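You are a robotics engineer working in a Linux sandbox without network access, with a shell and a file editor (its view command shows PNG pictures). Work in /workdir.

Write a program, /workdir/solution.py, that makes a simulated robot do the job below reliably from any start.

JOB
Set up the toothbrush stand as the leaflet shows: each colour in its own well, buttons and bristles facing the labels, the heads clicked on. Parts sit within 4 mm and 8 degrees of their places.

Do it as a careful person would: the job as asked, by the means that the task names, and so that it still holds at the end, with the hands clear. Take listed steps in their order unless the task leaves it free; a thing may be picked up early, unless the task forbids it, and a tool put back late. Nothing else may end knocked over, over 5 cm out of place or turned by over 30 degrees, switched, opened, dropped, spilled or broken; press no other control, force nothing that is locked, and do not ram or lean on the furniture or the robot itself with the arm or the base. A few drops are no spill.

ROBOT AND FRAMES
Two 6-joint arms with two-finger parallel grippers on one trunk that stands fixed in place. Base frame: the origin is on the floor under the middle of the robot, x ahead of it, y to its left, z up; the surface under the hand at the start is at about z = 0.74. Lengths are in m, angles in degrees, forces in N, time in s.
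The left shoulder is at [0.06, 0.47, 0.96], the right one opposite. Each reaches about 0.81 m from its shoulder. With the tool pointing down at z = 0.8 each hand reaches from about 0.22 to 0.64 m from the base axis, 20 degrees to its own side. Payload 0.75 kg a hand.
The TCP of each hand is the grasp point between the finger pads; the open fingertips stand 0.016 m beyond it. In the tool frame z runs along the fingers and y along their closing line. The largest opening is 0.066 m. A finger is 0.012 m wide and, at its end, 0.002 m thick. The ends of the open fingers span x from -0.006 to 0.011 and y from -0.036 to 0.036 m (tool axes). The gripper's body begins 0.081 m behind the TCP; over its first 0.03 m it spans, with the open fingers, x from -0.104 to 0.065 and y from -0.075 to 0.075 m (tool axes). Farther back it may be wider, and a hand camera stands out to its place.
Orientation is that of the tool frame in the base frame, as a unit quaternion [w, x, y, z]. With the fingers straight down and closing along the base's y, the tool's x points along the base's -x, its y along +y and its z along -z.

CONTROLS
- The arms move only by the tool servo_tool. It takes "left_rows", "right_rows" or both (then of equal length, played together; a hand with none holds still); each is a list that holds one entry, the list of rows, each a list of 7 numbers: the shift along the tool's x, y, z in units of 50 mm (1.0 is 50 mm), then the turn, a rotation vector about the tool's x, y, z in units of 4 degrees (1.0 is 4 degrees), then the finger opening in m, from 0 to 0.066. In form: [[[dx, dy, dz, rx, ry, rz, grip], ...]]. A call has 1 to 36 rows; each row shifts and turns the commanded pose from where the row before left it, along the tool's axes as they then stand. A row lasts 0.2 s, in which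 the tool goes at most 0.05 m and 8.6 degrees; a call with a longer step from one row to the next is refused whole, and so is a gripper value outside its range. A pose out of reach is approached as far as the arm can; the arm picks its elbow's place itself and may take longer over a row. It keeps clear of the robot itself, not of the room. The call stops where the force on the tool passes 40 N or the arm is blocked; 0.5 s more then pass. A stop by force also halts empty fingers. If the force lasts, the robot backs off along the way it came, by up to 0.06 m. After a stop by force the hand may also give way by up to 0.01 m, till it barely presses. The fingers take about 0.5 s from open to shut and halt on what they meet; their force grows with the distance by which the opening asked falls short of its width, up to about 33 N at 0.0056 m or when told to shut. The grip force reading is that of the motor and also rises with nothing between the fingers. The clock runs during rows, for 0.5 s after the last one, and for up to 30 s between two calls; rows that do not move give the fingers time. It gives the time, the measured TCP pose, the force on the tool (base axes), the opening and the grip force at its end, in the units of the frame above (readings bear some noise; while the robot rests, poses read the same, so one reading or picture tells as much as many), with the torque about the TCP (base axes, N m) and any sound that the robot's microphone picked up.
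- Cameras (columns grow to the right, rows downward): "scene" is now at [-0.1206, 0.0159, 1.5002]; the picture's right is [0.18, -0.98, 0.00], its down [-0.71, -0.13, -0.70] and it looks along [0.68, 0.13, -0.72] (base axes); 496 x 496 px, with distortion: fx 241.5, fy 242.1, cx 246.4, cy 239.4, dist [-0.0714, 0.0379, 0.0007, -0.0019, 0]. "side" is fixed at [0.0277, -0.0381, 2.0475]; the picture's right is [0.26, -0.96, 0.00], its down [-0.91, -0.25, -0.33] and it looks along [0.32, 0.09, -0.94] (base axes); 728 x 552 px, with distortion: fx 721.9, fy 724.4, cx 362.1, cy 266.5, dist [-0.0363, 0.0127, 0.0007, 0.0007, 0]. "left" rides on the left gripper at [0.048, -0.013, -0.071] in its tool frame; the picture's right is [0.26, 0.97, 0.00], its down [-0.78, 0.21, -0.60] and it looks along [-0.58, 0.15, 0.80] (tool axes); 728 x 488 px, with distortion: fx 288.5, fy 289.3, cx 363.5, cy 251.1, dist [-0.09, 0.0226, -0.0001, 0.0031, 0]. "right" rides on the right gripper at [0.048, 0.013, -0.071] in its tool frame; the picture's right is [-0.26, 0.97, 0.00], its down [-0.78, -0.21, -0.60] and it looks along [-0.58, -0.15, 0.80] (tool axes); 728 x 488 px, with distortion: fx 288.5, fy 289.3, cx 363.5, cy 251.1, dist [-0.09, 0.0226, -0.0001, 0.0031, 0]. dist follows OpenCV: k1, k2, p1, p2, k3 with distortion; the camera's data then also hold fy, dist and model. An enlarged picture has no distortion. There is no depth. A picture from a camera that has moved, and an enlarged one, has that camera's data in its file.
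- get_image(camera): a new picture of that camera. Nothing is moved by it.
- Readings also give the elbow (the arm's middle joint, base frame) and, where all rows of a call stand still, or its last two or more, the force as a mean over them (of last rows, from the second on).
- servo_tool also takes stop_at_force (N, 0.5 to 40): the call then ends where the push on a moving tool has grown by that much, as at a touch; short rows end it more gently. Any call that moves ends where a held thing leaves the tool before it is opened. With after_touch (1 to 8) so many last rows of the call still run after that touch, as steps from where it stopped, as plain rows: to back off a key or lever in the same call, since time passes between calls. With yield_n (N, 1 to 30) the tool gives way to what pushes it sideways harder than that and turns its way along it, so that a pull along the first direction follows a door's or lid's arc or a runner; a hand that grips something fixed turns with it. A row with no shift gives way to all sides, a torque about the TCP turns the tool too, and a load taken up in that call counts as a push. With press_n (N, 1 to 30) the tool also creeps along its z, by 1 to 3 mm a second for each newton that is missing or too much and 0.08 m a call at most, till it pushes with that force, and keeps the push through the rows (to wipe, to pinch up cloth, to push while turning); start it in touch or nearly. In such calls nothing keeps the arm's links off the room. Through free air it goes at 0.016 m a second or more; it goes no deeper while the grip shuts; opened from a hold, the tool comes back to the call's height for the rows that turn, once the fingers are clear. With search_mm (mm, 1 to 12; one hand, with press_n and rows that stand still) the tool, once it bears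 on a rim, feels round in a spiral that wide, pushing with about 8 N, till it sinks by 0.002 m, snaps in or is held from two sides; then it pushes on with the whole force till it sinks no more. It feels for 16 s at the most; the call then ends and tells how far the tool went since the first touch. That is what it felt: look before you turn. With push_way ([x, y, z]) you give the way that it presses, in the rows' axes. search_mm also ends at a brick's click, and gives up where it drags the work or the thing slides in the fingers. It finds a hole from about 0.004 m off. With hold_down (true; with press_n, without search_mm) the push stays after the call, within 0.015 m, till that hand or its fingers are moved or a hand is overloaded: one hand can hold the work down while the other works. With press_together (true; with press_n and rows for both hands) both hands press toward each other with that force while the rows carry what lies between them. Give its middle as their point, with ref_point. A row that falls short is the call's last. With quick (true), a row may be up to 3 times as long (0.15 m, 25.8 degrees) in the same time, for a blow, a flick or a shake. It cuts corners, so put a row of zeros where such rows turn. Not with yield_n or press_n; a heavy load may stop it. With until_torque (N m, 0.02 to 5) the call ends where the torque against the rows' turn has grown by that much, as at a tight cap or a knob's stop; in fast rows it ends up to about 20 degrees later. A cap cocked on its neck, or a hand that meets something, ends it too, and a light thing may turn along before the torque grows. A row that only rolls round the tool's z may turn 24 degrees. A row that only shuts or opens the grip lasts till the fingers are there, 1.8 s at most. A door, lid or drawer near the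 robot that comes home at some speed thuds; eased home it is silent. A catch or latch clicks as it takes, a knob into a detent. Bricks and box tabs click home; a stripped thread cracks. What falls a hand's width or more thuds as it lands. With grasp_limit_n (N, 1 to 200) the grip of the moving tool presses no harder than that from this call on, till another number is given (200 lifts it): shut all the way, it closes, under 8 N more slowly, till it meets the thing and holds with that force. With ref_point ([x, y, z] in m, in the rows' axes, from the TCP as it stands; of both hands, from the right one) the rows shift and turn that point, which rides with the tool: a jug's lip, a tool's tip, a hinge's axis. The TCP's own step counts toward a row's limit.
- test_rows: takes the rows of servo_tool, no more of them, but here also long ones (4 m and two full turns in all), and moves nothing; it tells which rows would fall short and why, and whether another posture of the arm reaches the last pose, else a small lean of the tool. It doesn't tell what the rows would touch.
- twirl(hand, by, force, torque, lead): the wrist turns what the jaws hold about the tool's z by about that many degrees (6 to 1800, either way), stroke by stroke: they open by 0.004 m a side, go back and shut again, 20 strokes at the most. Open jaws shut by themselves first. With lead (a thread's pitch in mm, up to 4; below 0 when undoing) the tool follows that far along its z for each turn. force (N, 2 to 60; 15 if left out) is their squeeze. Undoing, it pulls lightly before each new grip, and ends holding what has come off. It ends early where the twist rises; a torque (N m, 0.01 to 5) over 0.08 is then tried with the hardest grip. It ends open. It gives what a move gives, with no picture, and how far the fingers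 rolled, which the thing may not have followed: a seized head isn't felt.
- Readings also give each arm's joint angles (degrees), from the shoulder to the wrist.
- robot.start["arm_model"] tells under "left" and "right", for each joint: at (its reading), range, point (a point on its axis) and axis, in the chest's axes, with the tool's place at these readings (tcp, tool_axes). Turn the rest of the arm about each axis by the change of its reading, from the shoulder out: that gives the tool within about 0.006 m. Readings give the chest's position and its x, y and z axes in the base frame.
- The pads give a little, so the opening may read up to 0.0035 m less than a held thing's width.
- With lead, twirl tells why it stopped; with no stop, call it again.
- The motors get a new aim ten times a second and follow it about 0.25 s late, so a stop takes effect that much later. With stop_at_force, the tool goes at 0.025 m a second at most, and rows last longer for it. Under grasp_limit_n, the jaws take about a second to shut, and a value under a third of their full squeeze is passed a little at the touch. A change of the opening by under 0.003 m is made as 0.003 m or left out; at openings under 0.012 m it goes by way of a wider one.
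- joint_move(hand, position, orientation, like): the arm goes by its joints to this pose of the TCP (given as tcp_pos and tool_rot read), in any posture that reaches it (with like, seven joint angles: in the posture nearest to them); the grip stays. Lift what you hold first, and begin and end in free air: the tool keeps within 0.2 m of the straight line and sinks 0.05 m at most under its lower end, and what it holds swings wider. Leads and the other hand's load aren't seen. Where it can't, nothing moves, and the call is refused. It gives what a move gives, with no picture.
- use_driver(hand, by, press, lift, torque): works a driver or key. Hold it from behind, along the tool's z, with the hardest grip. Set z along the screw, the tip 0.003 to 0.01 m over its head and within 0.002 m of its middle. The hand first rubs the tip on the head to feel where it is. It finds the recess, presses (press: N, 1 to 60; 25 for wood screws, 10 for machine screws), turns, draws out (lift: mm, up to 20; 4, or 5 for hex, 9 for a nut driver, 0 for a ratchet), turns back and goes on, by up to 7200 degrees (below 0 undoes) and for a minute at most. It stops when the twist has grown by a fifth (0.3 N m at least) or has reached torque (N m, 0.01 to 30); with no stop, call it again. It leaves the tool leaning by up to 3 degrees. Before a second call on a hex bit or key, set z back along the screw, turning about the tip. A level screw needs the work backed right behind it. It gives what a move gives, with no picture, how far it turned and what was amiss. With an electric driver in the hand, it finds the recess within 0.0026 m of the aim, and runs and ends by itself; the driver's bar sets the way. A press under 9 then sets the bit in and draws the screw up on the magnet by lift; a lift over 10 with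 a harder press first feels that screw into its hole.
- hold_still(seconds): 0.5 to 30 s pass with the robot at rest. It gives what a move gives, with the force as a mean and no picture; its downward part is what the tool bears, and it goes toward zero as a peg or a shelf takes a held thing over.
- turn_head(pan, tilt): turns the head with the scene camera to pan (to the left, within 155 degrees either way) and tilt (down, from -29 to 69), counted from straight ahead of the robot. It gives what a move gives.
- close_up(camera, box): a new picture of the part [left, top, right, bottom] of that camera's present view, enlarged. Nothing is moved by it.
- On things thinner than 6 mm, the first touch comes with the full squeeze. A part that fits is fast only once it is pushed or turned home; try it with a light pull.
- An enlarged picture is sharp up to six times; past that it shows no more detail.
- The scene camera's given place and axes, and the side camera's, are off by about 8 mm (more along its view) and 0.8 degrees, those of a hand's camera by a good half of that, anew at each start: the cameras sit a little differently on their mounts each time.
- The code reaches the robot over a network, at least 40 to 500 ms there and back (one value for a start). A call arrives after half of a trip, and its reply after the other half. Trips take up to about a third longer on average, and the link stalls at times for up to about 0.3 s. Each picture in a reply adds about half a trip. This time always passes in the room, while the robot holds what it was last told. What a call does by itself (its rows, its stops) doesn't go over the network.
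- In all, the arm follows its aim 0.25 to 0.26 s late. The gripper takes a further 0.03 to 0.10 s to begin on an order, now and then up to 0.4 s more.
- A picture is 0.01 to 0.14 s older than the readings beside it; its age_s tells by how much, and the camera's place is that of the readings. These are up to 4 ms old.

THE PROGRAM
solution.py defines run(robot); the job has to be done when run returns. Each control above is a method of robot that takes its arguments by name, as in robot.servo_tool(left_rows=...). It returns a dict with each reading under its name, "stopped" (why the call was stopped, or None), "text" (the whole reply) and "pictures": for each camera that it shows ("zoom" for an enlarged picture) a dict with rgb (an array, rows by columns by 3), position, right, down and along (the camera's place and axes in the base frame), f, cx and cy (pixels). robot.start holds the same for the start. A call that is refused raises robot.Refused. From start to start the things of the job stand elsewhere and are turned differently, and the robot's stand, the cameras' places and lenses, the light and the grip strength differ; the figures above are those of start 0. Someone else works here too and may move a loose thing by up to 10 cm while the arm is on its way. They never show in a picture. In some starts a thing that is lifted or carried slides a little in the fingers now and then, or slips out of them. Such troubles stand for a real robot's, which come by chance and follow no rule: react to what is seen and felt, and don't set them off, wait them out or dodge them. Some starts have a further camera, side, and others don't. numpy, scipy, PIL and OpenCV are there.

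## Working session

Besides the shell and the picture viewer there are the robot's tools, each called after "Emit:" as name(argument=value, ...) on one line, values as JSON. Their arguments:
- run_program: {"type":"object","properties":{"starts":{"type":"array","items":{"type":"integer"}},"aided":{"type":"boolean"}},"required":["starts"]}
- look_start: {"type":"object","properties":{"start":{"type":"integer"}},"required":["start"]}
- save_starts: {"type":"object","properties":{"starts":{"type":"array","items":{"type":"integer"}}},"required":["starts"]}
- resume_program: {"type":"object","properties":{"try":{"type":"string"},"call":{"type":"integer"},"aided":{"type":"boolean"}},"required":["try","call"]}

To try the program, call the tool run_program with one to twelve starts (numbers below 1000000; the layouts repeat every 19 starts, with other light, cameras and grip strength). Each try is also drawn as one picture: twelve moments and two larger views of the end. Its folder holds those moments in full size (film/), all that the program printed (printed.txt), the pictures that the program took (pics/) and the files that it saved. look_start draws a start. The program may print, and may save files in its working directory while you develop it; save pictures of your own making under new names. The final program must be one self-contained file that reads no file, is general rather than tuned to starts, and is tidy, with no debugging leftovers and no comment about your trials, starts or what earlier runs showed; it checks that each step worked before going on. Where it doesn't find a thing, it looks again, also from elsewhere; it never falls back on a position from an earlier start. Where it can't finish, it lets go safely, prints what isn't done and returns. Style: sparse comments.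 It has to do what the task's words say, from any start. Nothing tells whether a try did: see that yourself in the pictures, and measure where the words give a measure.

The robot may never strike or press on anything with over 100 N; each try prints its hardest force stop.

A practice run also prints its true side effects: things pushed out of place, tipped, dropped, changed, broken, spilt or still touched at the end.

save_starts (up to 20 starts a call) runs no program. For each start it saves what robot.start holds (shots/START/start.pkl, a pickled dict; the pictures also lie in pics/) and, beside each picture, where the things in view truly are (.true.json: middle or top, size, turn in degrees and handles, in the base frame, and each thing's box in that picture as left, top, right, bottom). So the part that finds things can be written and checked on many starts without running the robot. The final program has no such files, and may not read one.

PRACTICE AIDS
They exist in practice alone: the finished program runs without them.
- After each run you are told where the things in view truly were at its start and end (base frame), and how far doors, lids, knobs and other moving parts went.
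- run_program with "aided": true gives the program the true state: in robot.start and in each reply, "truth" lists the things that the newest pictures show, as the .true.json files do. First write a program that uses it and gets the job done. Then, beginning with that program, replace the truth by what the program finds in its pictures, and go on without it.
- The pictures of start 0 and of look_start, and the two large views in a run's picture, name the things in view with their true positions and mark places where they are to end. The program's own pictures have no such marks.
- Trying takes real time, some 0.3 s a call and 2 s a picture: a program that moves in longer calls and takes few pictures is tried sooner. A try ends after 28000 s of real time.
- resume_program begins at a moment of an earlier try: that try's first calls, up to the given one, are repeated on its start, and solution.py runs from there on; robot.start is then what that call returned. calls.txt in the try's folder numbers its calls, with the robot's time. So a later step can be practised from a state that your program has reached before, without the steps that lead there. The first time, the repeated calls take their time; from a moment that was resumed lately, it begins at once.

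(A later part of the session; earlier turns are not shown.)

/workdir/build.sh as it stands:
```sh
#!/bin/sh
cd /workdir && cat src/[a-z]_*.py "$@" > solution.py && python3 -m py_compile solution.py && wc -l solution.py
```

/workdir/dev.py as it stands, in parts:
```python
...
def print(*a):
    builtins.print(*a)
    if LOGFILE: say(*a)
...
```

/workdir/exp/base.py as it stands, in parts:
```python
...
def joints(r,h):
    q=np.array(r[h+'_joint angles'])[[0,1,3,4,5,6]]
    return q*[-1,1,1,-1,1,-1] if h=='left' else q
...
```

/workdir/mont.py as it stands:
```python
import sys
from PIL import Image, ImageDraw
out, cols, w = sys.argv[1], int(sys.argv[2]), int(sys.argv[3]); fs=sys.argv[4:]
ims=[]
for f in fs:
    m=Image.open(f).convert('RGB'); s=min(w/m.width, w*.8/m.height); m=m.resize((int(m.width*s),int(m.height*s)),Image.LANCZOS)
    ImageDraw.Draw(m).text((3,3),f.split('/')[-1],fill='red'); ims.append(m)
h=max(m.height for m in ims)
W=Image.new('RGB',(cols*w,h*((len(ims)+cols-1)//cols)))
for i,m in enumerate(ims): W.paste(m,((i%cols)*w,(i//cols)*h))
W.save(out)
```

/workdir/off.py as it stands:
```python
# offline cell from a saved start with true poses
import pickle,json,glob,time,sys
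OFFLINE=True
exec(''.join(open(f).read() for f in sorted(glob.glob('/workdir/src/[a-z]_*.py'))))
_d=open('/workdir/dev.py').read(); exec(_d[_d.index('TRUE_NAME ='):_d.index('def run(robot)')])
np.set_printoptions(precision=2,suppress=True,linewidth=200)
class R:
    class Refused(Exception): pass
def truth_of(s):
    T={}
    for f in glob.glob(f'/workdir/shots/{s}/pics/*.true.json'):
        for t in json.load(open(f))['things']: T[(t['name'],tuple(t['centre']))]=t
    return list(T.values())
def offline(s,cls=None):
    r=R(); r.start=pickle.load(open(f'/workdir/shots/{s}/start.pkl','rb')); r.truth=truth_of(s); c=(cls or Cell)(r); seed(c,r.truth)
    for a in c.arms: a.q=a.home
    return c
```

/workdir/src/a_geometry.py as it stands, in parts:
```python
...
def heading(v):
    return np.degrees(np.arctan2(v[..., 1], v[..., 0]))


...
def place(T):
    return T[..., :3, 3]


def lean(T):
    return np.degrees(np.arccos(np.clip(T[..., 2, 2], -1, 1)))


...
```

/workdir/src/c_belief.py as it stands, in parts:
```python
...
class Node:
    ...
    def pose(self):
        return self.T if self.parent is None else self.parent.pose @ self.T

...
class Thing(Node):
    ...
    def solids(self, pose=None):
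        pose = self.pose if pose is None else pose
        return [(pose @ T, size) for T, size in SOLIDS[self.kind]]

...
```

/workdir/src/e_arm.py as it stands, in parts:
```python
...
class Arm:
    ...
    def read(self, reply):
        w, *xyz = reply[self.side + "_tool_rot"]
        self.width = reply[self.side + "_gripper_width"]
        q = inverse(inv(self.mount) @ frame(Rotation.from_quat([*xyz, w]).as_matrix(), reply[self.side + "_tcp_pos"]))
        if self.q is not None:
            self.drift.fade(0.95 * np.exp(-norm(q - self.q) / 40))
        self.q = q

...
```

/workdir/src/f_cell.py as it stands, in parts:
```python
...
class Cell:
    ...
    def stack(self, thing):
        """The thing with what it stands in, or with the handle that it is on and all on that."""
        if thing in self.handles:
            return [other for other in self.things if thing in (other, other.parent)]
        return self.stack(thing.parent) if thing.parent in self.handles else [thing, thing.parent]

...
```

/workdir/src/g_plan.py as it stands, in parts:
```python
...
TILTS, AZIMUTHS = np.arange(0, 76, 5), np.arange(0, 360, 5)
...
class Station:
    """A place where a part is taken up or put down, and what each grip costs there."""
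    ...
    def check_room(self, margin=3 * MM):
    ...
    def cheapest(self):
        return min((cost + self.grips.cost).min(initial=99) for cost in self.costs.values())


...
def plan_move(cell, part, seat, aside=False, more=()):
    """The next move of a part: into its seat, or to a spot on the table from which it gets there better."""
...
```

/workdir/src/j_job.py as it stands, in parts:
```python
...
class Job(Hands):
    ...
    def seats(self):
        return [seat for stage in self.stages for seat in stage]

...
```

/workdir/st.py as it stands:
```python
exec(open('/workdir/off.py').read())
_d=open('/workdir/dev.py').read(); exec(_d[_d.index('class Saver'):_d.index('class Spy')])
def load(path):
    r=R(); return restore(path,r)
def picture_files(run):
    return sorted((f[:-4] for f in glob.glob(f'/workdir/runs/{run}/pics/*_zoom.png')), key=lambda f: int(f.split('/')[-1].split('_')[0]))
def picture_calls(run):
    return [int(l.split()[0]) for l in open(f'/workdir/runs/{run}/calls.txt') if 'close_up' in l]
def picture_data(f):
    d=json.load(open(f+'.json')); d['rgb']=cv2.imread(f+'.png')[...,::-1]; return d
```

```bash
cd /workdir && awk '/TAKE hood right tilt 50/{t=1} t' runs/028_start68/log.txt | head -70 | cut -c1-200
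```

```text
TAKE hood right tilt 50 cost 0.4 call 731 t 1442 
    m 138 right hood: q0.87 s4 n84 LOOSE3 d2.6 true[-25.6 -30.6  19.6   0. ]
    m 139 right hood: q0.80 s2 n84 d0.4 true[-25.5 -30.3  19.9   0. ]
    width 0.0274
    m 140 right hood: q0.84 s6 n81 d4.0 true[ 1.2  7.8 -0.2 -0. ]
    m 141 right hood: q0.90 s1 n80 LOOSE1 d0.2 true[-0.8  4.5  1.3 -0. ]
    m 142 left green handle: q0.87 s1 n46 d0.0 true[ 0.5  4.1  0.2 -0.1]
    m 142 left head: q0.93 s7 n105 d0.2 true[ 0.3  3.8  0.4 -0.1]
    m 142 left green ring: q0.74 s1 n35 d0.1 true[-0.1  4.7  0.3  0. ]
    m 142 left hood: q0.79 s1 n72 LOOSE3 d5.1 true[-1.1 -0.4  2.8 -0. ]
    m 141 right hood: q0.72 s2 n72 d0.6 true[-1.5  0.   2.7 -0. ]
       line [ 0.4 -1.  90.2 -0.2  0.2 -0.2]
       creep [ 0.2 -2.3 84.5 -0.2 -0.2 -0.1]
       settle [ 0.2 -0.2 86.6  0.  -0.3  0.2]
       creep [ 1.2 -1.1 81.6  0.3 -0.4 -0.3]
       line [ 5.5 -1.2 81.1  0.  -2.5 -0.3]
       line [ 5.7 -1.2 80.3 -0.  -2.7 -0.2]
       line [ 5.9  0.1 97.2 -0.  -2.6  0.2]
    m 143 right hood: q0.77 s7 n75 LOOSE1 d3.1 true[ 2.1  7.1  0.7 -0. ]
    m 144 left green handle: q0.85 s1 n46 d0.1 true[ 0.6  4.2  0.1 -1.1]
    m 144 left head: q0.92 s7 n105 d0.2 true[ 0.3  3.8  0.3 -0. ]
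    m 144 left green ring: q0.83 s1 n35 d0.1 true[-0.1  4.7  0.3  0. ]
    m 144 left hood: q0.81 s3 n73 LOOSE3 d5.7 true[ 0.6  1.9  1.5 -0. ]
    m 143 right hood: q0.87 s2 n77 LOOSE3 d6.8 true[ 1.5  8.6  0.7 -0. ]
       line [-0.5 -0.4 93.4 -0.1 -0.1  0.1]
       creep [ 0.2 -0.5 86.7 -0.2 -0.2  0.1]
       settle [ 0.2 -0.5 86.7 -0.2 -0.2  0.1]
       creep [ 1.1  0.4 81.1  0.3 -0.5 -0. ]
       line [ 6.1 -0.3 79.7  0.2 -2.3 -0.2]
       line [ 6.4  0.1 77.6  0.2 -2.5 -0.3]
       line [ 7.  -0.8 63.1  0.1 -2.7 -0.4]
       line [ 6.8 -0.9 61.  -0.2 -2.8 -0.1]
       line [ 7.5 -1.3 46.4 -0.1 -3.1 -0.1]
       line [ 6.  -1.4 39.  -0.2 -2.5 -0.1]
    m 145 right hood: UNSURE q0.46 s2 n82 d0.0 true[ -0.6   4.4 -33.2  -0. ]
    m 146 left green handle: NO q0.16 s0 n51 d0.0 true[ 4.7 14.1  0.   9.2]
    m 146 left green ring: NO q0.11 s0 n35 d0.0 true[ 8.9 22.7  2.3  0. ]
    m 146 left hood: NO q0.42 s3 n73 d0.0 true[ -0.2   4.  -34.1  -0. ]
    m 145 right hood: UNSURE q0.52 s4 n82 d0.0 true[ -0.1   3.8 -35.5  -0. ]
Setback: the hood is not in the hand as it should be
       line [ 3.5  0.3 96.4  0.3 -1.4 26.4]
    m 149 right hood: UNSURE q0.51 s2 n80 d0.0 true[ -4.4   2.8 -35.6  -0. ]
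    m 150 left green handle: NO q0.24 s3 n45 d0.0 true[ 3.7 12.1 -1.  10.2]
    m 150 left head: NO q0.11 s2 n105 d0.0 true[ 8.4 20.9 -0.7 11.9]
    m 150 left green ring: NO q0.11 s1 n36 d0.0 true[ 5.9 17.7 -0.7  0. ]
    m 150 left hood: NO q0.44 s3 n71 d0.0 true[ -4.3   2.2 -35.7  -0. ]
    m 149 right hood: UNSURE q0.45 s2 n80 d0.0 true[ -4.2   2.3 -35.9  -0. ]
Setback: the hood is not in the hand as it should be
    m 153 right hood: UNSURE q0.48 s4 n82 d0.0 true[ -1.    0.2 -34.9  -0. ]
    m 154 left green handle: NO q0.18 s0 n49 d0.0 true[ 3.7 12.1 -1.  10.2]
    m 154 left head: NO q0.16 s2 n105 d0.0 true[ 8.4 20.9 -0.7 11.9]
    m 154 left green ring: NO q0.14 s2 n35 d0.0 true[ 5.9 17.7 -0.7  0. ]
    m 154 left hood: q0.64 s4 n73 LOOSE1 d1.6 true[ -1.4  -0.5 -35.8  -0. ]
    m 153 right hood: UNSURE q0.54 s2 n82 d0.0 true[ -1.2  -0.5 -36.   -0. ]
       line [-1.2 -1.  87.2  0.4  0.5 -0.2]
       creep [ 0.6 -0.7 85.3 -0.2 -0.   0.2]
       settle [ 0.6 -0.7 85.3 -0.2 -0.   0.2]
       creep [ 0.5 -0.7 76.4 -0.  -0.   0.1]
       line [-0.1 -1.  58.7 -0.2 -0.  -0.2]
       line [ 0.  -0.8 40.5 -0.1  0.   0. ]
       line [ 0.4 -1.5 27.  -0.3 -0.2 -0.3]
       line [ 0.4 -1.6 21.9 -0.3 -0.2 -0.3]
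    m 156 right hood: UNSURE q0.58 s6 n81 d0.0 true[ -0.1  -1.2 -42.5  -0. ]
    m 157 left green handle: q0.84 s19 n63 LOOSE3 d0.7 true[3.3 5.6 0.1 0.4]
    m 157 left green ring: q0.89 s4 n36 LOOSE1 d1.2 true[2.6 2.8 0.2 0. ]
    m 157 left hood: NO q0.45 s6 n69 d0.0 true[ -0.5  -1.2 -42.1  -0. ]
    m 156 right hood: q0.60 s6 n78 d2.4 true[ -1.6   0.7 -43.2  -0. ]
       line [ 0.5 -1.9 19.3 -0.   0.1 -0.1]
       creep [ 2.4  0.2 13.6  0.3 -0.4 -0.4]
       settle [ 0.9 -0.4 13.8 -0.2 -0.1 -0.1]
```

```bash
cd /workdir && awk '/TAKE head left tilt 30/{t=1} t' runs/028_start57/log.txt | head -95 | cut -c1-170
```

```text
TAKE head left tilt 30 cost 0.3 call 539 t 909 
    m 103 left stand: q1.00 s1 n17 d0.0 true[ 3.3  0.1 -0.   0. ]
    m 103 left block: q1.00 s4 n64 d0.0 true[  1.5  -0.1   0.1 179.7]
    m 103 left head: q0.98 s2 n95 d0.1 true[ 2.1 -0.8  0.   0.3]
    m 104 left head: q0.92 s1 n95 d0.1 true[ 2.1 -0.8  0.1  0. ]
    front 104 head [-12.   14.8   3.1]
    width 0.0121
  DROP head lift call 551
    m 105 left head: NO q0.36 s4 n66 d0.0 true[ 2.8  0.4 25.6  0.3]
    m 106 left pink handle: q0.77 s1 n75 d0.2 true[3.7 0.2 0.5 0.1]
    m 106 left pink ring: q0.86 s5 n37 d0.2 true[3.4 0.6 0.7 0. ]
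    m 106 left head: UNSURE q0.52 s14 n50 d0.0 true[ 3.8  0.4 25.5  0.1]
    m 107 right pink handle: q0.69 s1 n42 LOOSE1 d0.1 true[3.8 0.  0.5 0.1]
    m 107 right pink ring: q1.00 s2 n39 d0.1 true[4.4 0.6 0.7 0. ]
    m 107 right head: NO q0.40 s2 n86 d0.0 true[ 3.4  0.2 25.7  0.2]
    m 106 left head: UNSURE q0.50 s12 n52 d0.0 true[ 3.4  0.2 25.7  0.2]
Setback: the head is not in the hand as it should be
  TEXT 568 ['heard: thud']
    m 109 left head: NO q0.35 s10 n52 d0.0 true[ 2.   0.4 24.3 -0.3]
    m 110 left head: NO q0.38 s12 n53 d0.0 true[ 2.1 -0.  24.1  0.1]
    m 111 right head: NO q0.24 s2 n75 d0.0 true[ 1.9  0.7 24.   0.2]
    m 110 left head: NO q0.40 s12 n53 d0.0 true[ 1.9  0.7 24.   0.2]
Setback: the head is not in the hand as it should be
    m 113 left head: NO q0.35 s11 n49 d0.0 true[ 1.8  0.9 25.1 -0.1]
    m 114 left head: q0.72 s6 n36 LOOSE3 d26.3 true[ 1.9  1.3 -1.8  0. ]
    m 115 right head: q0.63 s2 n51 d0.5 true[ 2.5  1.  -1.4 -0.5]
    m 114 left head: q0.79 s14 n89 d1.5 true[ 3.1  1.9 -0.3  1. ]
       line [-1.2  1.1  8.8  0.2  0.5 -0. ]
       creep [ 0.6 -0.1  1.   0.   0.  -0.1]
       settle [ 0.6 -0.1  1.   0.   0.  -0.1]
       creep [ 0.5  0.1  0.8  0.   0.  -0.1]
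       line [ 0.7 -0.4 -0.4 -0.  -0.1 -0. ]
    m 116 left head: q0.77 s3 n87 LOOSE2 d1.9 true[ 1.3  0.6 -0.5  0.5]
    m 117 left head: q0.78 s3 n95 d0.6 true[ 2.9  0.5 -0.   0.3]
    m 118 right head: q0.71 s0 n96 LOOSE1 d0.1 true[ 3.   0.5 -0.   0.4]
  PUT head [ 1.9 -0.  -0.   0.  -0.  -0.6] askew -98.6  true[ 3.   0.5 -0.   0.4] 
TAKE head left tilt 40 cost 0.3 call 614 t 1061 
    m 120 left head: q0.85 s2 n98 LOOSE1 d0.1 true[ 3.   0.6 -0.   0.3]
    m 121 left head: q0.76 s2 n95 LOOSE1 d0.1 true[ 2.9  0.7 -0.   0.2]
    front 121 head [42.   4.1  0.9]
    width 0.0121
    m 122 left head: q0.73 s0 n78 LOOSE1 d0.4 true[ 2.4  0.5  1.3 -0.1]
    m 123 left pink handle: NO q0.12 s2 n49 d0.0 true[-127.3  -40.9    7.5    1.1]
    m 123 left pink ring: NO q0.03 s0 n38 d0.0 true[-211.7  -81.3  158.7   -0. ]
    m 123 left head: q0.77 s0 n77 d0.2 true[ 3.1  0.5  0.5 -0.1]
    m 124 right pink handle: NO q0.18 s4 n34 d0.0 true[-127.3  -40.9    7.5    1.1]
    m 124 right pink ring: NO q0.03 s2 n40 d0.0 true[-211.7  -81.3  158.7   -0. ]
    m 124 right head: q0.92 s1 n85 d0.2 true[ 2.7  0.7  0.8 -0.6]
    m 123 left head: q0.77 s0 n77 d0.0 true[ 2.8  0.7  0.7 -0.6]
       line [-0.7 -0.9 30.6 -0.3  0.3 -0.2]
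       creep [ 0.1 -0.1 27.2  0.1  0.   0.3]
       settle [ 0.1 -0.1 27.2  0.1  0.   0.3]
       creep [-0.2 -0.  18.4 -0.   0.1  0.1]
       line [ 0.4 -0.1 12.3 -0.1  0.1 -0.2]
    m 126 left head: q0.73 s1 n77 d0.1 true[ 2.7  0.3  0.4 -0.1]
       push [-0.2  1.1  8.   0.1  0.3 -0.1] 3 [ 3.1 -1.3  6.2] [0. 0. 0. 0. 0. 0.]
       push [-1.7  0.1  1.9  0.1  0.5 -0. ] 6 [ 3.7 -1.9  5.4] [-0.  -0.1  0.3 -0.2 -0.2  0.1]
       push [-1.7  0.1 -6.5  0.1  0.4 -0.1] 9 [ 3.2 -0.9  5.5] [-0.  -0.1  0.2 -0.3 -0.4  0.3]
       push [ -2.2   0.2 -17.5   0.    0.9  -0.1] 12 [ 2.3 -1.3  4.4] [-0.  -0.1  0.2 -0.5 -0.5  0.4]
       push [ -2.8   0.6 -32.3   0.    0.9  -0.3] 15 [ 2.5 -1.4  5.1] [ 0.  -0.1  0.3 -0.8 -0.9  0.8]
       push [ -3.7   0.3 -50.8   0.3   0.6  -0.2] 18 [ 3.1 -1.6  5.2] [-0.  -0.2  0.5 -1.1 -1.3  1. ]
       push [ -1.9   1.  -72.3   0.2   0.6   0.1] 21 [ 2.8 -1.7  3.8] [-0.  -0.1  0.3 -1.5 -1.5  1.1]
       push [ -4.4  -0.7 -97.1   0.1   0.6  -0.1] 24 [ 4.3 -1.8  4.5] [-0.  -0.1  0.3 -1.8 -1.6  1.5]
       push [  -4.1   -0.3 -125.4    0.3    0.5   -0. ] 27 [ 5.  -2.7  4. ] [-0.   0.2 -0.1 -2.  -1.6  1.6]
       push [  -4.2   -1.7 -151.6    0.1    0.3    0.1] 28 [-2.6  3.3  9.3] [-0.   0.4 -0.5 -2.3 -1.5  1.8]
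  STOP 668 stopped in row 3 (left hand): the force on the tool passed its limit at 42 N (the readings are from after the stop); the commanded pose is now the mea
       push [  -0.4   -2.4 -154.6   -0.5   -0.8    0. ] 30 [-6.5  5.   1.3] [ 0.   0.7 -1.1 -2.4 -1.3  1.8]
       push [  -0.6   -0.4 -153.5   -0.1   -0.4   -0.1] 0 [-8.4  4.   2. ] 0
    m 127 left pink handle: NO q0.19 s9 n31 d0.0 true[-127.3  -40.8    7.5    1.1]
    m 128 right pink ring: NO q0.03 s2 n37 d0.0 true[-211.7  -81.3  158.7   -0. ]
    m 128 right head: NO q0.03 s0 n74 d0.0 true[  1.6   0.6 159.5  -0.1]
    m 129 left pink handle: UNSURE q0.50 s4 n22 d0.0 true[-127.3  -40.8    7.5    1.1]
    m 129 left pink ring: NO q0.09 s1 n33 d0.0 true[-211.7  -81.3  158.7   -0. ]
    m 129 left head: NO q0.25 s8 n89 d0.0 true[  1.6   0.7 166.5  -0.1]
Setback: the head is not where it was
  LOSE head call 685 pic 129
    front 134 head [-156.     3.1    2.7]
    m 134 scene head: NO q0.28 s1 n95 d0.0 true[-14.1  41.4   0.1  23.8]
    f 131 scene head: q0.78 n94 at [659.3 -39.4 747. ] lean 90 true[334.3 131.2  -3.  157.5] 127s
TAKE head right tilt 35 cost 3.2 call 692 t 1209 
    m 135 right block: q0.94 s1 n63 d0.8 true[  2.2   0.8   0.1 179.6]
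    m 135 right head: q0.96 s1 n104 d0.3 true[2.5 1.  0.1 0.8]
    m 136 right head: q0.87 s4 n103 d0.4 true[2.2 0.7 0.2 0.4]
    front 136 head [ 0.  11.6  0. ]
    width 0.0121
    m 137 right head: q0.78 s1 n85 LOOSE1 d0.9 true[3.6 0.2 0.4 0.9]
    m 138 right pink handle: NO q0.03 s0 n66 d0.0 true[-127.3  -40.8    7.5    1.1]
    m 138 right pink ring: NO q0.00 s0 n36 d0.0 true[-211.7  -81.2  158.7   -0. ]
    m 138 right head: q0.86 s0 n85 LOOSE1 d0.1 true[3.6 0.6 0.4 0.6]
    m 139 left pink handle: NO q0.31 s1 n48 d0.0 true[-127.3  -40.8    7.5    1.1]
    m 139 left pink ring: NO q0.00 s0 n40 d0.0 true[-211.7  -81.2  158.7   -0. ]
    m 139 left head: q0.95 s1 n82 d0.3 true[ 3.7  0.4 -0.1  1. ]
    m 140 left stand: q0.93 s3 n46 d0.1 true[ 2.3  0.4 -0.  -0.1]
    m 138 right head: q0.85 s0 n85 d0.0 true[3.5 0.6 0.4 1.1]
       line [ 1.5 -0.5 32.2  0.   0.  -0.2]
```

```bash
cd /workdir && d=runs/028_start68; grep -n "hood" $d/log.txt | head -40 | cut -c1-130; python3 mont.py /tmp/m.png 3 640 $d/o138.jpg $d/o139.jpg $d/o141.jpg $d/o142.jpg $d/o144.jpg $d/o146.jpg
```

```text
17:    f 1 scene hood: q0.93 n84 at [577.7 141.3 740. ] lean 0 true[-20.3   5.3  -0.   -0. ] 0s
18:    f 1 scene hood: q0.90 n84 at [581.3 -36.3 740. ] lean 0 true[-19.7   5.7  -0.   -0. ] 0s
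19:    f 1 scene hood: q0.88 n82 at [ 299.8 -139.1  740. ] lean 0 true[-17.2   3.9  -0.   -0. ] 0s
27:    m 7 left hood: q0.93 s7 n84 d1.3 true[-12.2  -0.3  -0.   -0. ]
28:    m 7 left hood: q0.85 s5 n39 d1.5 true[-11.5  -0.9  -0.   -0. ]
36:    m 10 left hood: q0.76 s4 n42 d0.7 true[-10.7  -1.6  -0.   -0. ]
37:    m 10 left hood: q0.76 s2 n84 d0.5 true[-10.1  -1.6  -0.   -0. ]
47:    m 12 left hood: q0.77 s1 n69 d0.2 true[-8.7 -1.7 -0.  -0. ]
48:    m 12 left hood: q0.75 s0 n48 d0.0 true[-8.8 -2.  -0.  -0. ]
49:    m 12 left hood: q0.81 s3 n84 d0.3 true[-9.5 -1.1 -0.  -0. ]
58:    m 15 right hood: q0.86 s7 n84 d0.6 true[-6.1  1.2 -0.1 -0. ]
59:    m 15 right hood: q0.73 s2 n84 LOOSE1 d0.4 true[-4.9  0.8 -0.  -0. ]
69:    m 18 right hood: q0.73 s0 n66 d0.1 true[-4.9  2.4 -0.  -0. ]
70:    m 18 right hood: q0.96 s0 n23 d0.1 true[-3.5  1.9 -0.  -0. ]
71:    m 18 right hood: q0.81 s2 n84 d0.1 true[-3.8  1.3 -0.  -0. ]
79:    m 21 right hood: q0.95 s0 n84 d0.0 true[ 0.   5.6 -0.  -0. ]
83:    m 23 left hood: q0.78 s5 n72 d0.4 true[-2.   6.1 -0.1 -0. ]
315:    m 103 right hood: q0.75 s1 n20 d0.2 true[ 1.5  3.3  0.  -0. ]
348:    m 112 right hood: q0.83 s3 n84 d0.2 true[ 1.3  5.3 -0.  -0. ]
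381:TAKE hood left tilt 35 cost 0.0 call 646 t 1275 
383:    m 121 left hood: q0.82 s1 n84 LOOSE1 d0.0 true[ 1.5  3.   0.  -0. ]
384:    m 122 left hood: q0.87 s1 n84 LOOSE1 d0.1 true[ 1.6  3.   0.  -0. ]
386:  DROP hood high call 659
387:Setback: the hood is not where it was
388:  LOSE hood call 663 pic 122
389:    f 124 scene hood: q0.81 n58 at [ 201.4 -245.1  754. ] lean 90 true[-25.6 -33.1  20.    0. ] 2s
390:TAKE hood left tilt 30 cost 0.0 call 669 t 1325 
391:    m 127 left hood: q0.75 s0 n84 LOOSE1 d0.0 true[-1.   5.7 -0.  -0. ]
392:    m 128 left hood: q0.89 s5 n84 LOOSE1 d0.2 true[-1.2  5.8 -0.  -0. ]
394:    m 129 left hood: q0.80 s0 n82 d0.6 true[-0.8  4.4  0.8 -0. ]
396:    m 130 left hood: q0.82 s0 n80 d0.1 true[-0.8  4.8  1.3 -0. ]
400:    m 131 right hood: q0.71 s4 n70 d0.3 true[-0.6  5.1  1.  -0. ]
401:    m 130 left hood: q0.80 s0 n80 d0.0 true[-0.6  5.1  1.  -0. ]
411:    m 132 left hood: q0.82 s1 n80 LOOSE1 d0.2 true[-1.1  4.5  0.5 -0. ]
414:    m 133 right hood: q0.85 s2 n66 d0.3 true[-1.   4.6  0.8 -0. ]
415:    m 132 left hood: q0.82 s1 n80 d0.0 true[-1.   4.6  0.8 -0. ]
421:    m 134 left hood: q0.89 s2 n80 d0.1 true[-1.7  4.1  0.4 -0. ]
423:    m 135 left hood: q0.83 s8 n84 d1.0 true[-0.8  4.6 -0.  -0. ]
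425:    m 136 right hood: q0.74 s2 n80 d0.2 true[-0.8  4.5  0.2 -0. ]
426:  PUT hood [-0.6 -0.5 -0.   0.  -0.  -0.3]   true[-0.8  4.5  0.2 -0. ] 
```

View /tmp/m.png

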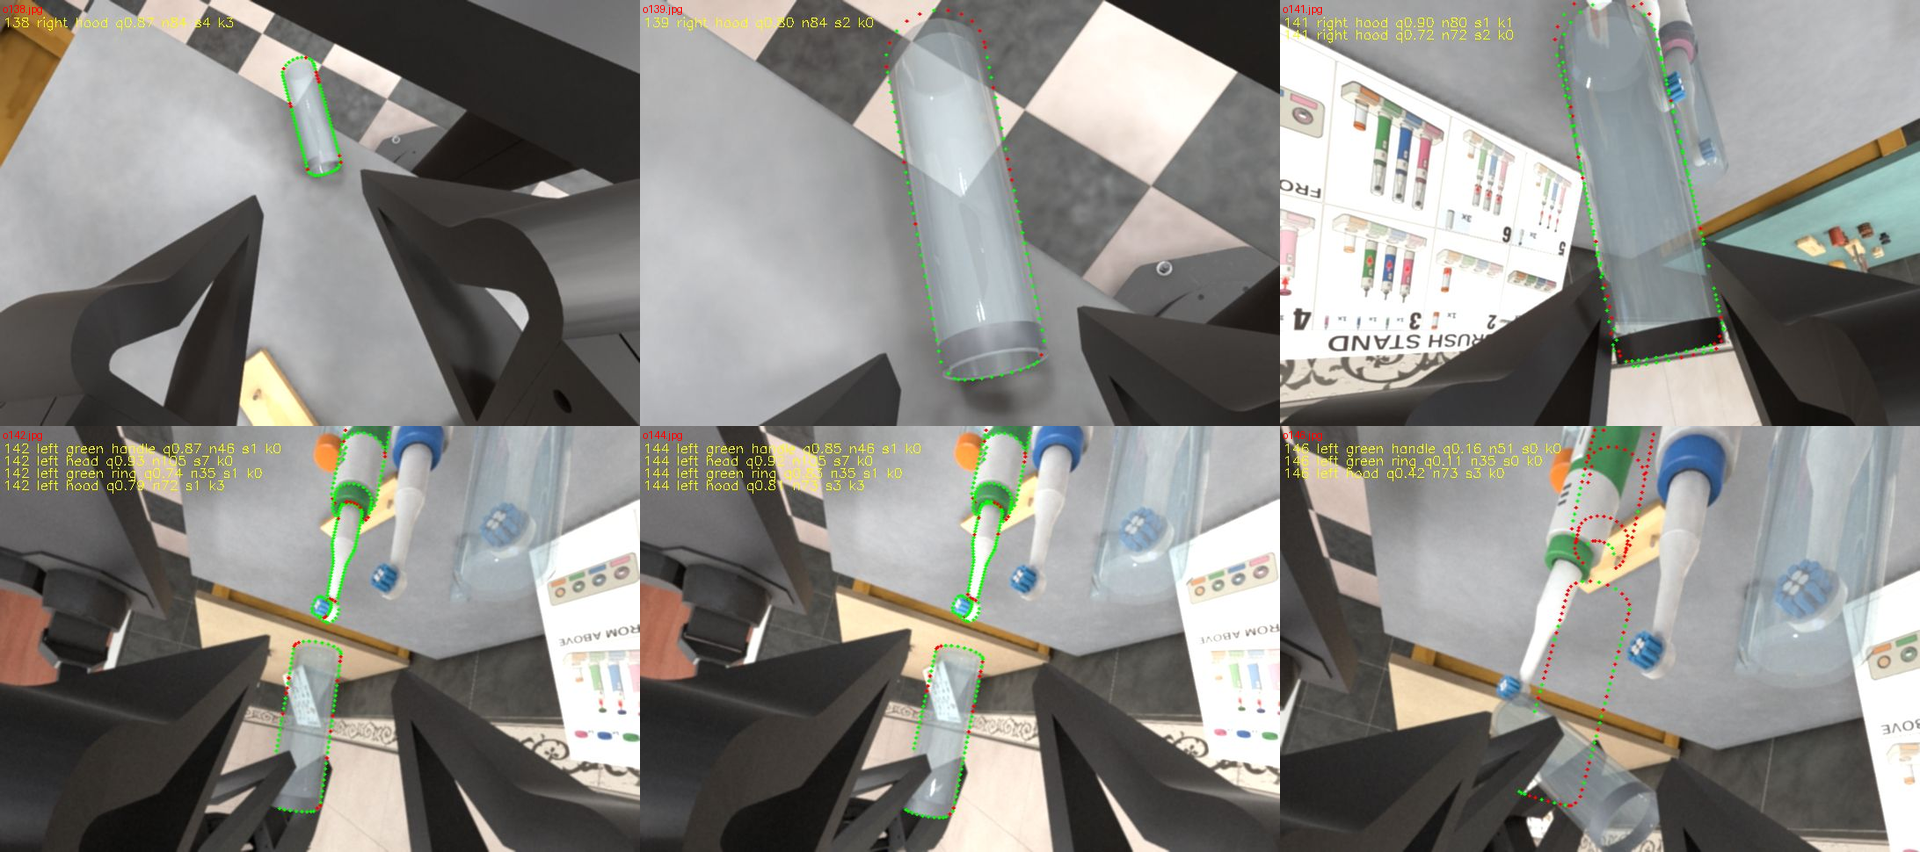

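```bash
cd /workdir && cat slides.py; python3 slides.py 028 5 | cut -c1-170 | head -40; d=runs/028_start57; python3 mont.py /tmp/m.png 3 640 $d/o105.jpg $d/o106.jpg $d/o107.jpg $d/o109.jpg $d/o111.jpg $d/o114.jpg
```

```text
import sys,re,glob,numpy as np
for d in sorted(glob.glob(f'runs/{sys.argv[1]}_start*')):
    out=[];name=None;held=False
    for l in open(d+'/log.txt'):
        m=re.match(r'TAKE (.*) (left|right) tilt (\d+)',l)
        if m: name,side,held,k=m[1],m[2],False,0
        if 'width' in l: held=True
        if 'PUT' in l: held=False
        m=re.match(r'\s+m (\d+) (\w+) (.*): (.*) d([\d.]+)',l)
        if m and name and m[3]==name:
            if held:
                k+=1
                if float(m[5])>float(sys.argv[2]) or 'NO' in m[4] or 'UNSURE' in m[4]: out.append(f"{name.split()[-1]}#{k}@{m[1]}{m[2][0]}:{m[5]}"+('NO' if 'NO' in m[4] else 'UN' if 'UNS' in m[4] else ''))
            elif float(m[5])>6: out.append(f"[{name} {m[1]} {m[5]}]")
    print(d[9:],' '.join(out))
start57 handle#1@34l:24.1 head#1@105l:0.0NO head#2@106l:0.0UN head#3@107r:0.0NO head#4@106l:0.0UN head#5@109l:0.0NO head#6@110l:0.0NO head#7@111r:0.0NO head#8@110l:0.0NO 
start58 
start59 
start60 
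start61 head#1@103s:0.0NO
start62 head#1@103l:25.0 hood#21@173r:11.9
start63 head#2@105l:23.8 hood#3@143r:5.2
start64 
start65 head#1@107s:0.0NO
start66 handle#2@44l:31.6
start67 
start68 hood#3@142l:5.1 hood#6@144l:5.7 hood#7@143r:6.8 hood#8@145r:0.0UN hood#9@146l:0.0NO hood#10@145r:0.0UN hood#11@149r:0.0UN hood#12@150l:0.0NO hood#13@149r:0.0UN ho
```

View /tmp/m.png

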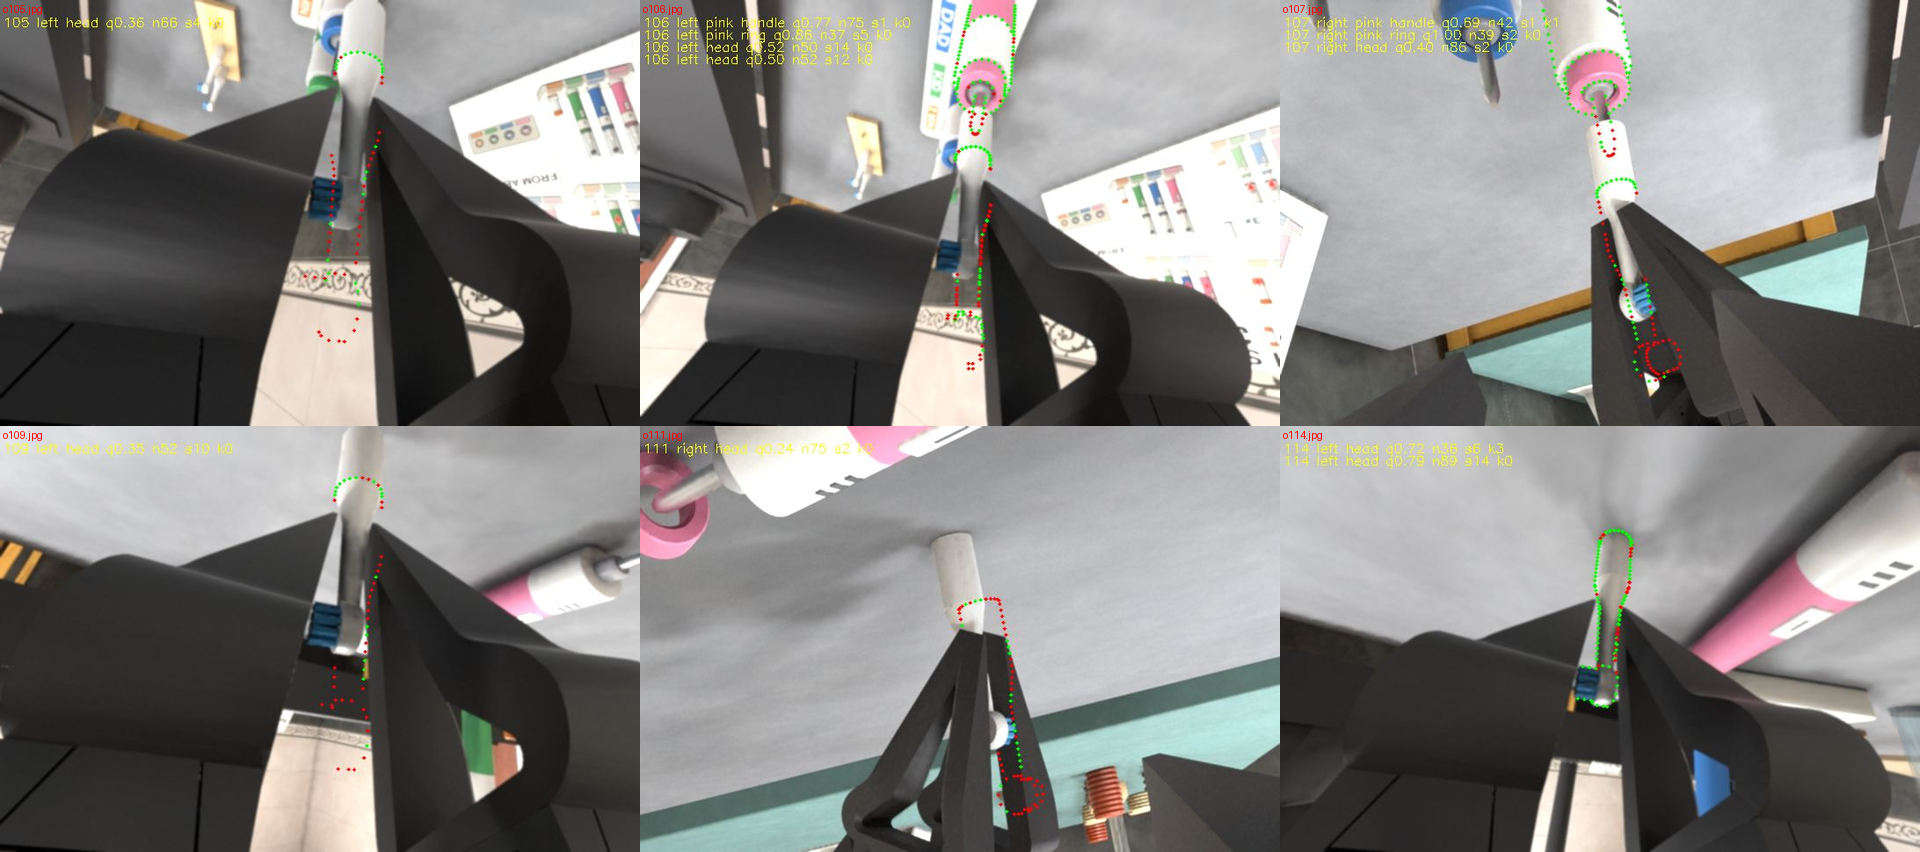

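```bash
cd /workdir && for s in 58 61 65 67; do echo == $s; awk '/DROP/{t=1} t' runs/028_start$s/log.txt | grep -vE "^\s+(line|creep|settle|push)" | grep -E "timer|head|green handle|TEXT" | grep -vE "^Setback" | awk -v s=$s 'BEGIN{n=0} /DROP (timer|head|green handle)/{t=1} t&&n<14{print; n++}' | cut -c1-150; ls runs/028_start$s/state* | sed 's/.*state//; s/.pkl//' | tr '\n' ' '; echo; done
```

```text
== 58
  DROP timer high call 75
  LOSE timer call 79 pic 23
    f 25 scene timer: q0.75 n114 at [315.7 124.3 752. ] lean 90 true[34.7 20.3 12.  -0. ] 2s
  LOSE timer call 89 pic 28
    f 30 scene timer: q0.77 n114 at [315.7 124.2 752. ] lean 90 true[34.7 20.2 12.  -0. ] 3s
  LOSE timer call 99 pic 33
    f 35 scene timer: q0.76 n114 at [315.7 124.2 752. ] lean 90 true[34.7 20.2 12.  -0. ] 2s
    m 38 left timer: q0.72 s3 n94 d0.6 true[34.3 19.8 12.   0. ]
    m 40 left timer: q0.73 s1 n94 LOOSE1 d0.1 true[34.3 19.7 11.9  0. ]
    m 42 left timer: q0.77 s0 n94 LOOSE1 d0.1 true[34.3 19.6 11.9  0. ]
    m 44 left timer: q0.76 s0 n94 LOOSE1 d0.0 true[34.3 19.6 11.9  0. ]
    m 46 left timer: q0.76 s1 n94 LOOSE1 d0.0 true[34.3 19.6 11.9  0. ]
  LOSE timer call 144 pic 48
    f 50 scene timer: q0.76 n114 at [315.4 124.  752. ] lean 90 true[34.4 20.  12.  -0. ] 2s
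0059 0079 0089 0099 0111 0118 0125 0132 0139 0144 0154 0166 0171 0183 0190 0197 0204 0211 0216 0228 0235 0242 0249 0256 0261 0273 0280 0285 0297 0304 
== 61
  DROP head high call 504
  LOSE head call 508 pic 98
    front 103 head [-138.     1.3    1.4]
    m 103 scene head: NO q0.19 s2 n94 d0.0 true[-16.1  40.5   0.1  41.7]
    f 100 scene head: q0.94 n93 at [ 316.2 -114.2  747. ] lean 90 true[-19.2  26.    9.   -2.4] 141s
TAKE head right tilt 60 cost 3.4 call 515 t 1020 
    m 104 right head: q0.94 s4 n99 d0.4 true[-19.1  26.3   8.9  -0.5]
    m 104 right head: q0.84 s3 n50 d0.6 true[ 2.5 -0.5  0.   0.7]
TAKE head left tilt 40 cost 3.8 call 524 t 1084 
    m 106 left head: q0.98 s1 n62 d0.1 true[-19.2  26.4   8.9   0. ]
    m 106 left head: q0.95 s2 n95 d0.4 true[ 2.4 -0.8  0.1  0.9]
    m 107 left head: q0.91 s1 n93 d0.1 true[ 2.3 -0.7  0.1  0.7]
    front 107 head [-12.    9.6   1. ]
    m 108 left head: q0.91 s1 n77 LOOSE1 d0.7 true[ 0.4 -0.4 -0.   0.9]
0059 0120 0178 0243 0300 0361 0420 0486 0508 0520 0577 0622 0676 0733 0745 0752 0759 0766 0773 0780 0787 0794 0801 0808 0815 0822 0829 0836 0843 0850 0857 0864 0871 0878 0885 0892 0899 0906 0913 0920 0927 
== 65
  DROP head way call 529
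  TEXT 531 ['heard: thud']
  LOSE head call 533 pic 102
    front 107 head [78.   1.5  1.6]
    m 107 scene head: NO q0.21 s5 n95 d0.0 true[  -4.8  -45.4    0.  -101.9]
    f 104 scene head: q0.99 n82 at [556.9 -40.5 747. ] lean 91 true[ 6.3 34.4 11.  -1.3] 125s
TAKE head right tilt 45 cost 5.0 call 540 t 1051 
    m 108 right head: q0.81 s2 n96 LOOSE1 d0.3 true[-6.2 -0.5  0.  -1.2]
    front 108 head [6.  8.3 1. ]
    m 109 right head: q0.88 s3 n67 LOOSE1 d1.7 true[-3.8 -0.3  0.3  0. ]
    m 110 right head: q0.84 s0 n70 d0.3 true[-5.3 -0.6  0.3 -0.7]
    m 111 left head: q0.89 s12 n83 d1.4 true[-6.8  0.   0.7 -1.6]
    m 110 right head: q0.84 s2 n69 d0.1 true[-6.7  0.1  0.7 -1.7]
    m 112 right head: q0.87 s1 n69 d0.1 true[-5.8 -0.9  0.9 -1.5]
0059 0105 0174 0235 0300 0320 0388 0449 0515 0533 0593 0636 0692 0703 0710 0717 0724 0731 0738 0745 0752 0759 0766 0773 0780 0787 0794 0801 0808 0815 0822 0829 0836 0843 0850 0857 0864 0871 0878 0885 
== 67
  DROP green handle way call 127
  TEXT 129 ['heard: thud']
  LOSE green handle call 131 pic 34
    f 36 scene green handle: q0.98 n150 at [471.5 328.4 753.9] lean 91 true[ 84.5 -34.6  17.9  89. ] 4s
    m 39 left green handle: q0.94 s2 n125 d0.7 true[ 84.3 -33.9  18.   88.9]
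    front 39 green handle [-24.    5.9   5.9]
    m 40 left green handle: q0.88 s9 n121 LOOSE1 d1.0 true[ 83.5 -33.2  17.9  88.3]
    front 40 green handle [42.   3.5  7.6]
    m 41 right green handle: q0.87 s7 n150 d0.6 true[ 83.2 -33.7  17.9  88. ]
    front 41 green handle [138.    3.3   3.3]
    m 42 left green handle: q0.95 s1 n91 d0.1 true[ 83.1 -33.7  17.9  87.9]
    front 42 green handle [12.   5.6  2.5]
    m 43 left green handle: q0.97 s4 n150 d0.2 true[ 82.9 -33.8  18.   87.9]
    front 43 green handle [150.    2.8   2.8]
0061 0103 0131 0161 0190 0219 0248 0277 0306 0335 0364 0394 0421 0450 0479 0508 0537 0566 0595 0641 0661 0738 0748 0755 0762 0769 0776 0783 0790 0797 0804 0811 
```

```bash
cd /workdir && ./build.sh dev.py >/dev/null; cat > ly.py <<'E'
exec(open('st.py').read())
for run,st in (('028_start58','0118'),('028_start61','0766'),('028_start65','0717'),('028_start67','0762'),('028_start64','0102')):
    c=load(f'runs/{run}/state{st}.pkl')
    for a in c.arms: a.q=a.home
    for p in c.parts:
        if p.found and lean(p.pose)>45:
            s=Station(c,p,p.pose,p.lift,c.solids(c.stack(p))); pre={a:v.copy() for a,v in s.costs.items()}; s.check_room()
            print(run,p.name,place(p.pose)*1e3,'axis heading',heading(p.pose[:3,2]).round(),'x.z',p.pose[2,0].round(2))
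            tools=p.pose@s.grips.poses; down=(tools[...,2,2]<-.5)&(abs(tools[...,2,1])<.1)
            for a in c.arms:
                print('  ',a.side,'down',down.sum(),'reach',(np.isfinite(pre[a])&down).sum(),'room',(np.isfinite(s.costs[a])&down).sum(),'grip',(np.isfinite(s.costs[a]+s.grips.cost)).sum(), 'min',s.cheapest())
                for i,j in zip(*np.nonzero(down)):
                    if i%3==0 and abs(tools[i,j,2,1])<.045: print('      ',TILTS[i],AZIMUTHS[j],s.joints[a][0,i,j].round(),pre[a][i,j].round(1),s.costs[a][i,j].round(1))
            seat=next(t for t in c.seats() if p in t.parts and not t.part); m=plan_move(c,p,seat); print('   plan',m.cost)
E
python3 ly.py; d=runs/028_start; python3 mont.py /tmp/m.png 3 640 ${d}58/o025.jpg ${d}58/o038.jpg ${d}61/o104.jpg ${d}67/o039.jpg ${d}67/o040.jpg ${d}67/o042.jpg
```

```text
028_start58 timer [315.27 123.7  751.94] axis heading -153.0 x.z -1.0
   left down 30 reach 30 room 0 grip 0 min 99.0
       30 0 [-88.  53.  88.  55.  77.  36.] 0.6 inf
       45 0 [-84.  46.  94.  47.  65.  42.] 0.4 inf
       60 0 [-78.  39.  98.  37.  54.  52.] 0.2 inf
       75 0 [-72.  35. 101.  21.  45.  69.] 0.1 inf
   right down 30 reach 30 room 0 grip 0 min 99.0
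       30 0 [ 87.  56.  83. -93.  48. -48.] 1.6 inf
       45 0 [ 84.  52.  80. -68.  40. -72.] 0.9 inf
       60 0 [  80.   52.   72.  -39.   43. -102.] 0.3 inf
       75 0 [  76.   56.   59.  -17.   56. -123.] 0.1 inf
   plan inf
028_start61 head [ 316.76 -113.72  746.51] axis heading -51.0 x.z -0.98
   left down 20 reach 0 room 0 grip 0 min 99.0
       30 350 [-63.  86.  11. -14. 141. -18.] inf inf
       45 350 [-64.  83.  11.  -9. 129. -15.] inf inf
       60 350 [-65.  81.  11.  -5. 117. -13.] inf inf
       75 350 [-66.  79.  11.  -1. 104. -13.] inf inf
   right down 20 reach 20 room 3 grip 0 min 99.0
       30 350 [26. 50. 97. 69. 72. 35.] 0.9 inf
       45 350 [ 30.  43. 101.  60.  59.  44.] 0.7 inf
       60 350 [ 36.  37. 103.  47.  49.  59.] 0.4 inf
       75 350 [ 43.  34. 103.  27.  43.  81.] 0.1 3.9
   plan inf
028_start65 head [558.23 -40.74 747.05] axis heading -110.0 x.z 0.06
   left down 18 reach 0 room 0 grip 0 min 0.5183953504616129
       45 95 [-56.  84.  11.  37. 111.  55.] inf inf
       60 95 [-53.  81.  11.  25. 104.  54.] inf inf
       75 95 [-50.  79.  11.  13.  96.  55.] inf inf
   right down 18 reach 17 room 7 grip 3 min 0.5183953504616129
       45 95 [32. 55. 75. 75. 25. 80.] 1.1 inf
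       60 95 [ 34.  57.  64.  32.  32. 123.] 0.2 0.5
       75 95 [ 37.  64.  43.  10.  55. 144.] 1.2 1.4
   plan inf
028_start67 green handle [468.92 328.79 753.51] axis heading 159.0 x.z -0.82
   left down 27 reach 1 room 0 grip 0 min 99.0
       45 35 [ -15.   30.  159. -173.   54.    4.] inf inf
       60 35 [ -16.   19.  153. -171.   22.   -0.] inf inf
       75 35 [ -17.   16.  143.  -14.    5. -158.] inf inf
   right down 27 reach 0 room 0 grip 0 min 99.0
       45 35 [ 81.  83.  11. -44.  94. -81.] inf inf
       60 35 [ 78.  81.  11. -30.  92. -83.] inf inf
       75 35 [ 75.  79.  11. -15.  90. -86.] inf inf
   plan inf
028_start67 green ring [495.72 285.45 751.49] axis heading 22.0 x.z -1.0
   left down 27 reach 13 room 8 grip 8 min 2.988898632453154
       45 0 [-12.  78.  25. -25. 114. -34.] inf inf
       60 0 [-15.  60.  54. -16.  90. -30.] 0.1 inf
       75 0 [-18.  49.  72.  -9.  71. -33.] 0.0 0.0
   right down 27 reach 0 room 0 grip 0 min 2.988898632453154
       45 0 [ 55.  82.  11.  27. 122.  37.] inf inf
       60 0 [ 56.  80.  11.  17. 112.  35.] inf inf
       75 0 [ 58.  79.  11.   9. 101.  34.] inf inf
   plan inf
028_start64 timer [425.71  20.56 751.81] axis heading -134.0 x.z -1.0
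   left down 28 reach 0 room 0 grip 0 min 99.0
       30 0 [-75.  88.  11.  57. 112.  65.] inf inf
       45 0 [-72.  84.  11.  45. 107.  66.] inf inf
       60 0 [-69.  82.  11.  32. 101.  67.] inf inf
       75 0 [-65.  80.  11.  18.  96.  70.] inf inf
   right down 28 reach 14 room 0 grip 0 min 99.0
       30 0 [  58.   45.  114. -163.   42.   -7.] inf inf
       45 0 [  57.   40.  109. -149.   18.  -22.] 5.6 inf
       60 0 [  56.   39.   99.  -23.   15. -150.] 2.2 inf
       75 0 [  55.   43.   86.   -3.   39. -169.] inf inf
   plan infTraceback (most recent call last):
  File "/workdir/mont.py", line 6, in <module>
    m=Image.open(f).convert('RGB'); s=min(w/m.width, w*.8/m.height); m=m.resize((int(m.width*s),int(m.height*s)),Image.LANCZOS)
      ~~~~~~~~~~^^^
    fp = builtins.open(filename, "rb")
FileNotFoundError: [Errno 2] No such file or directory: 'runs/028_start58/o025.jpg'
```

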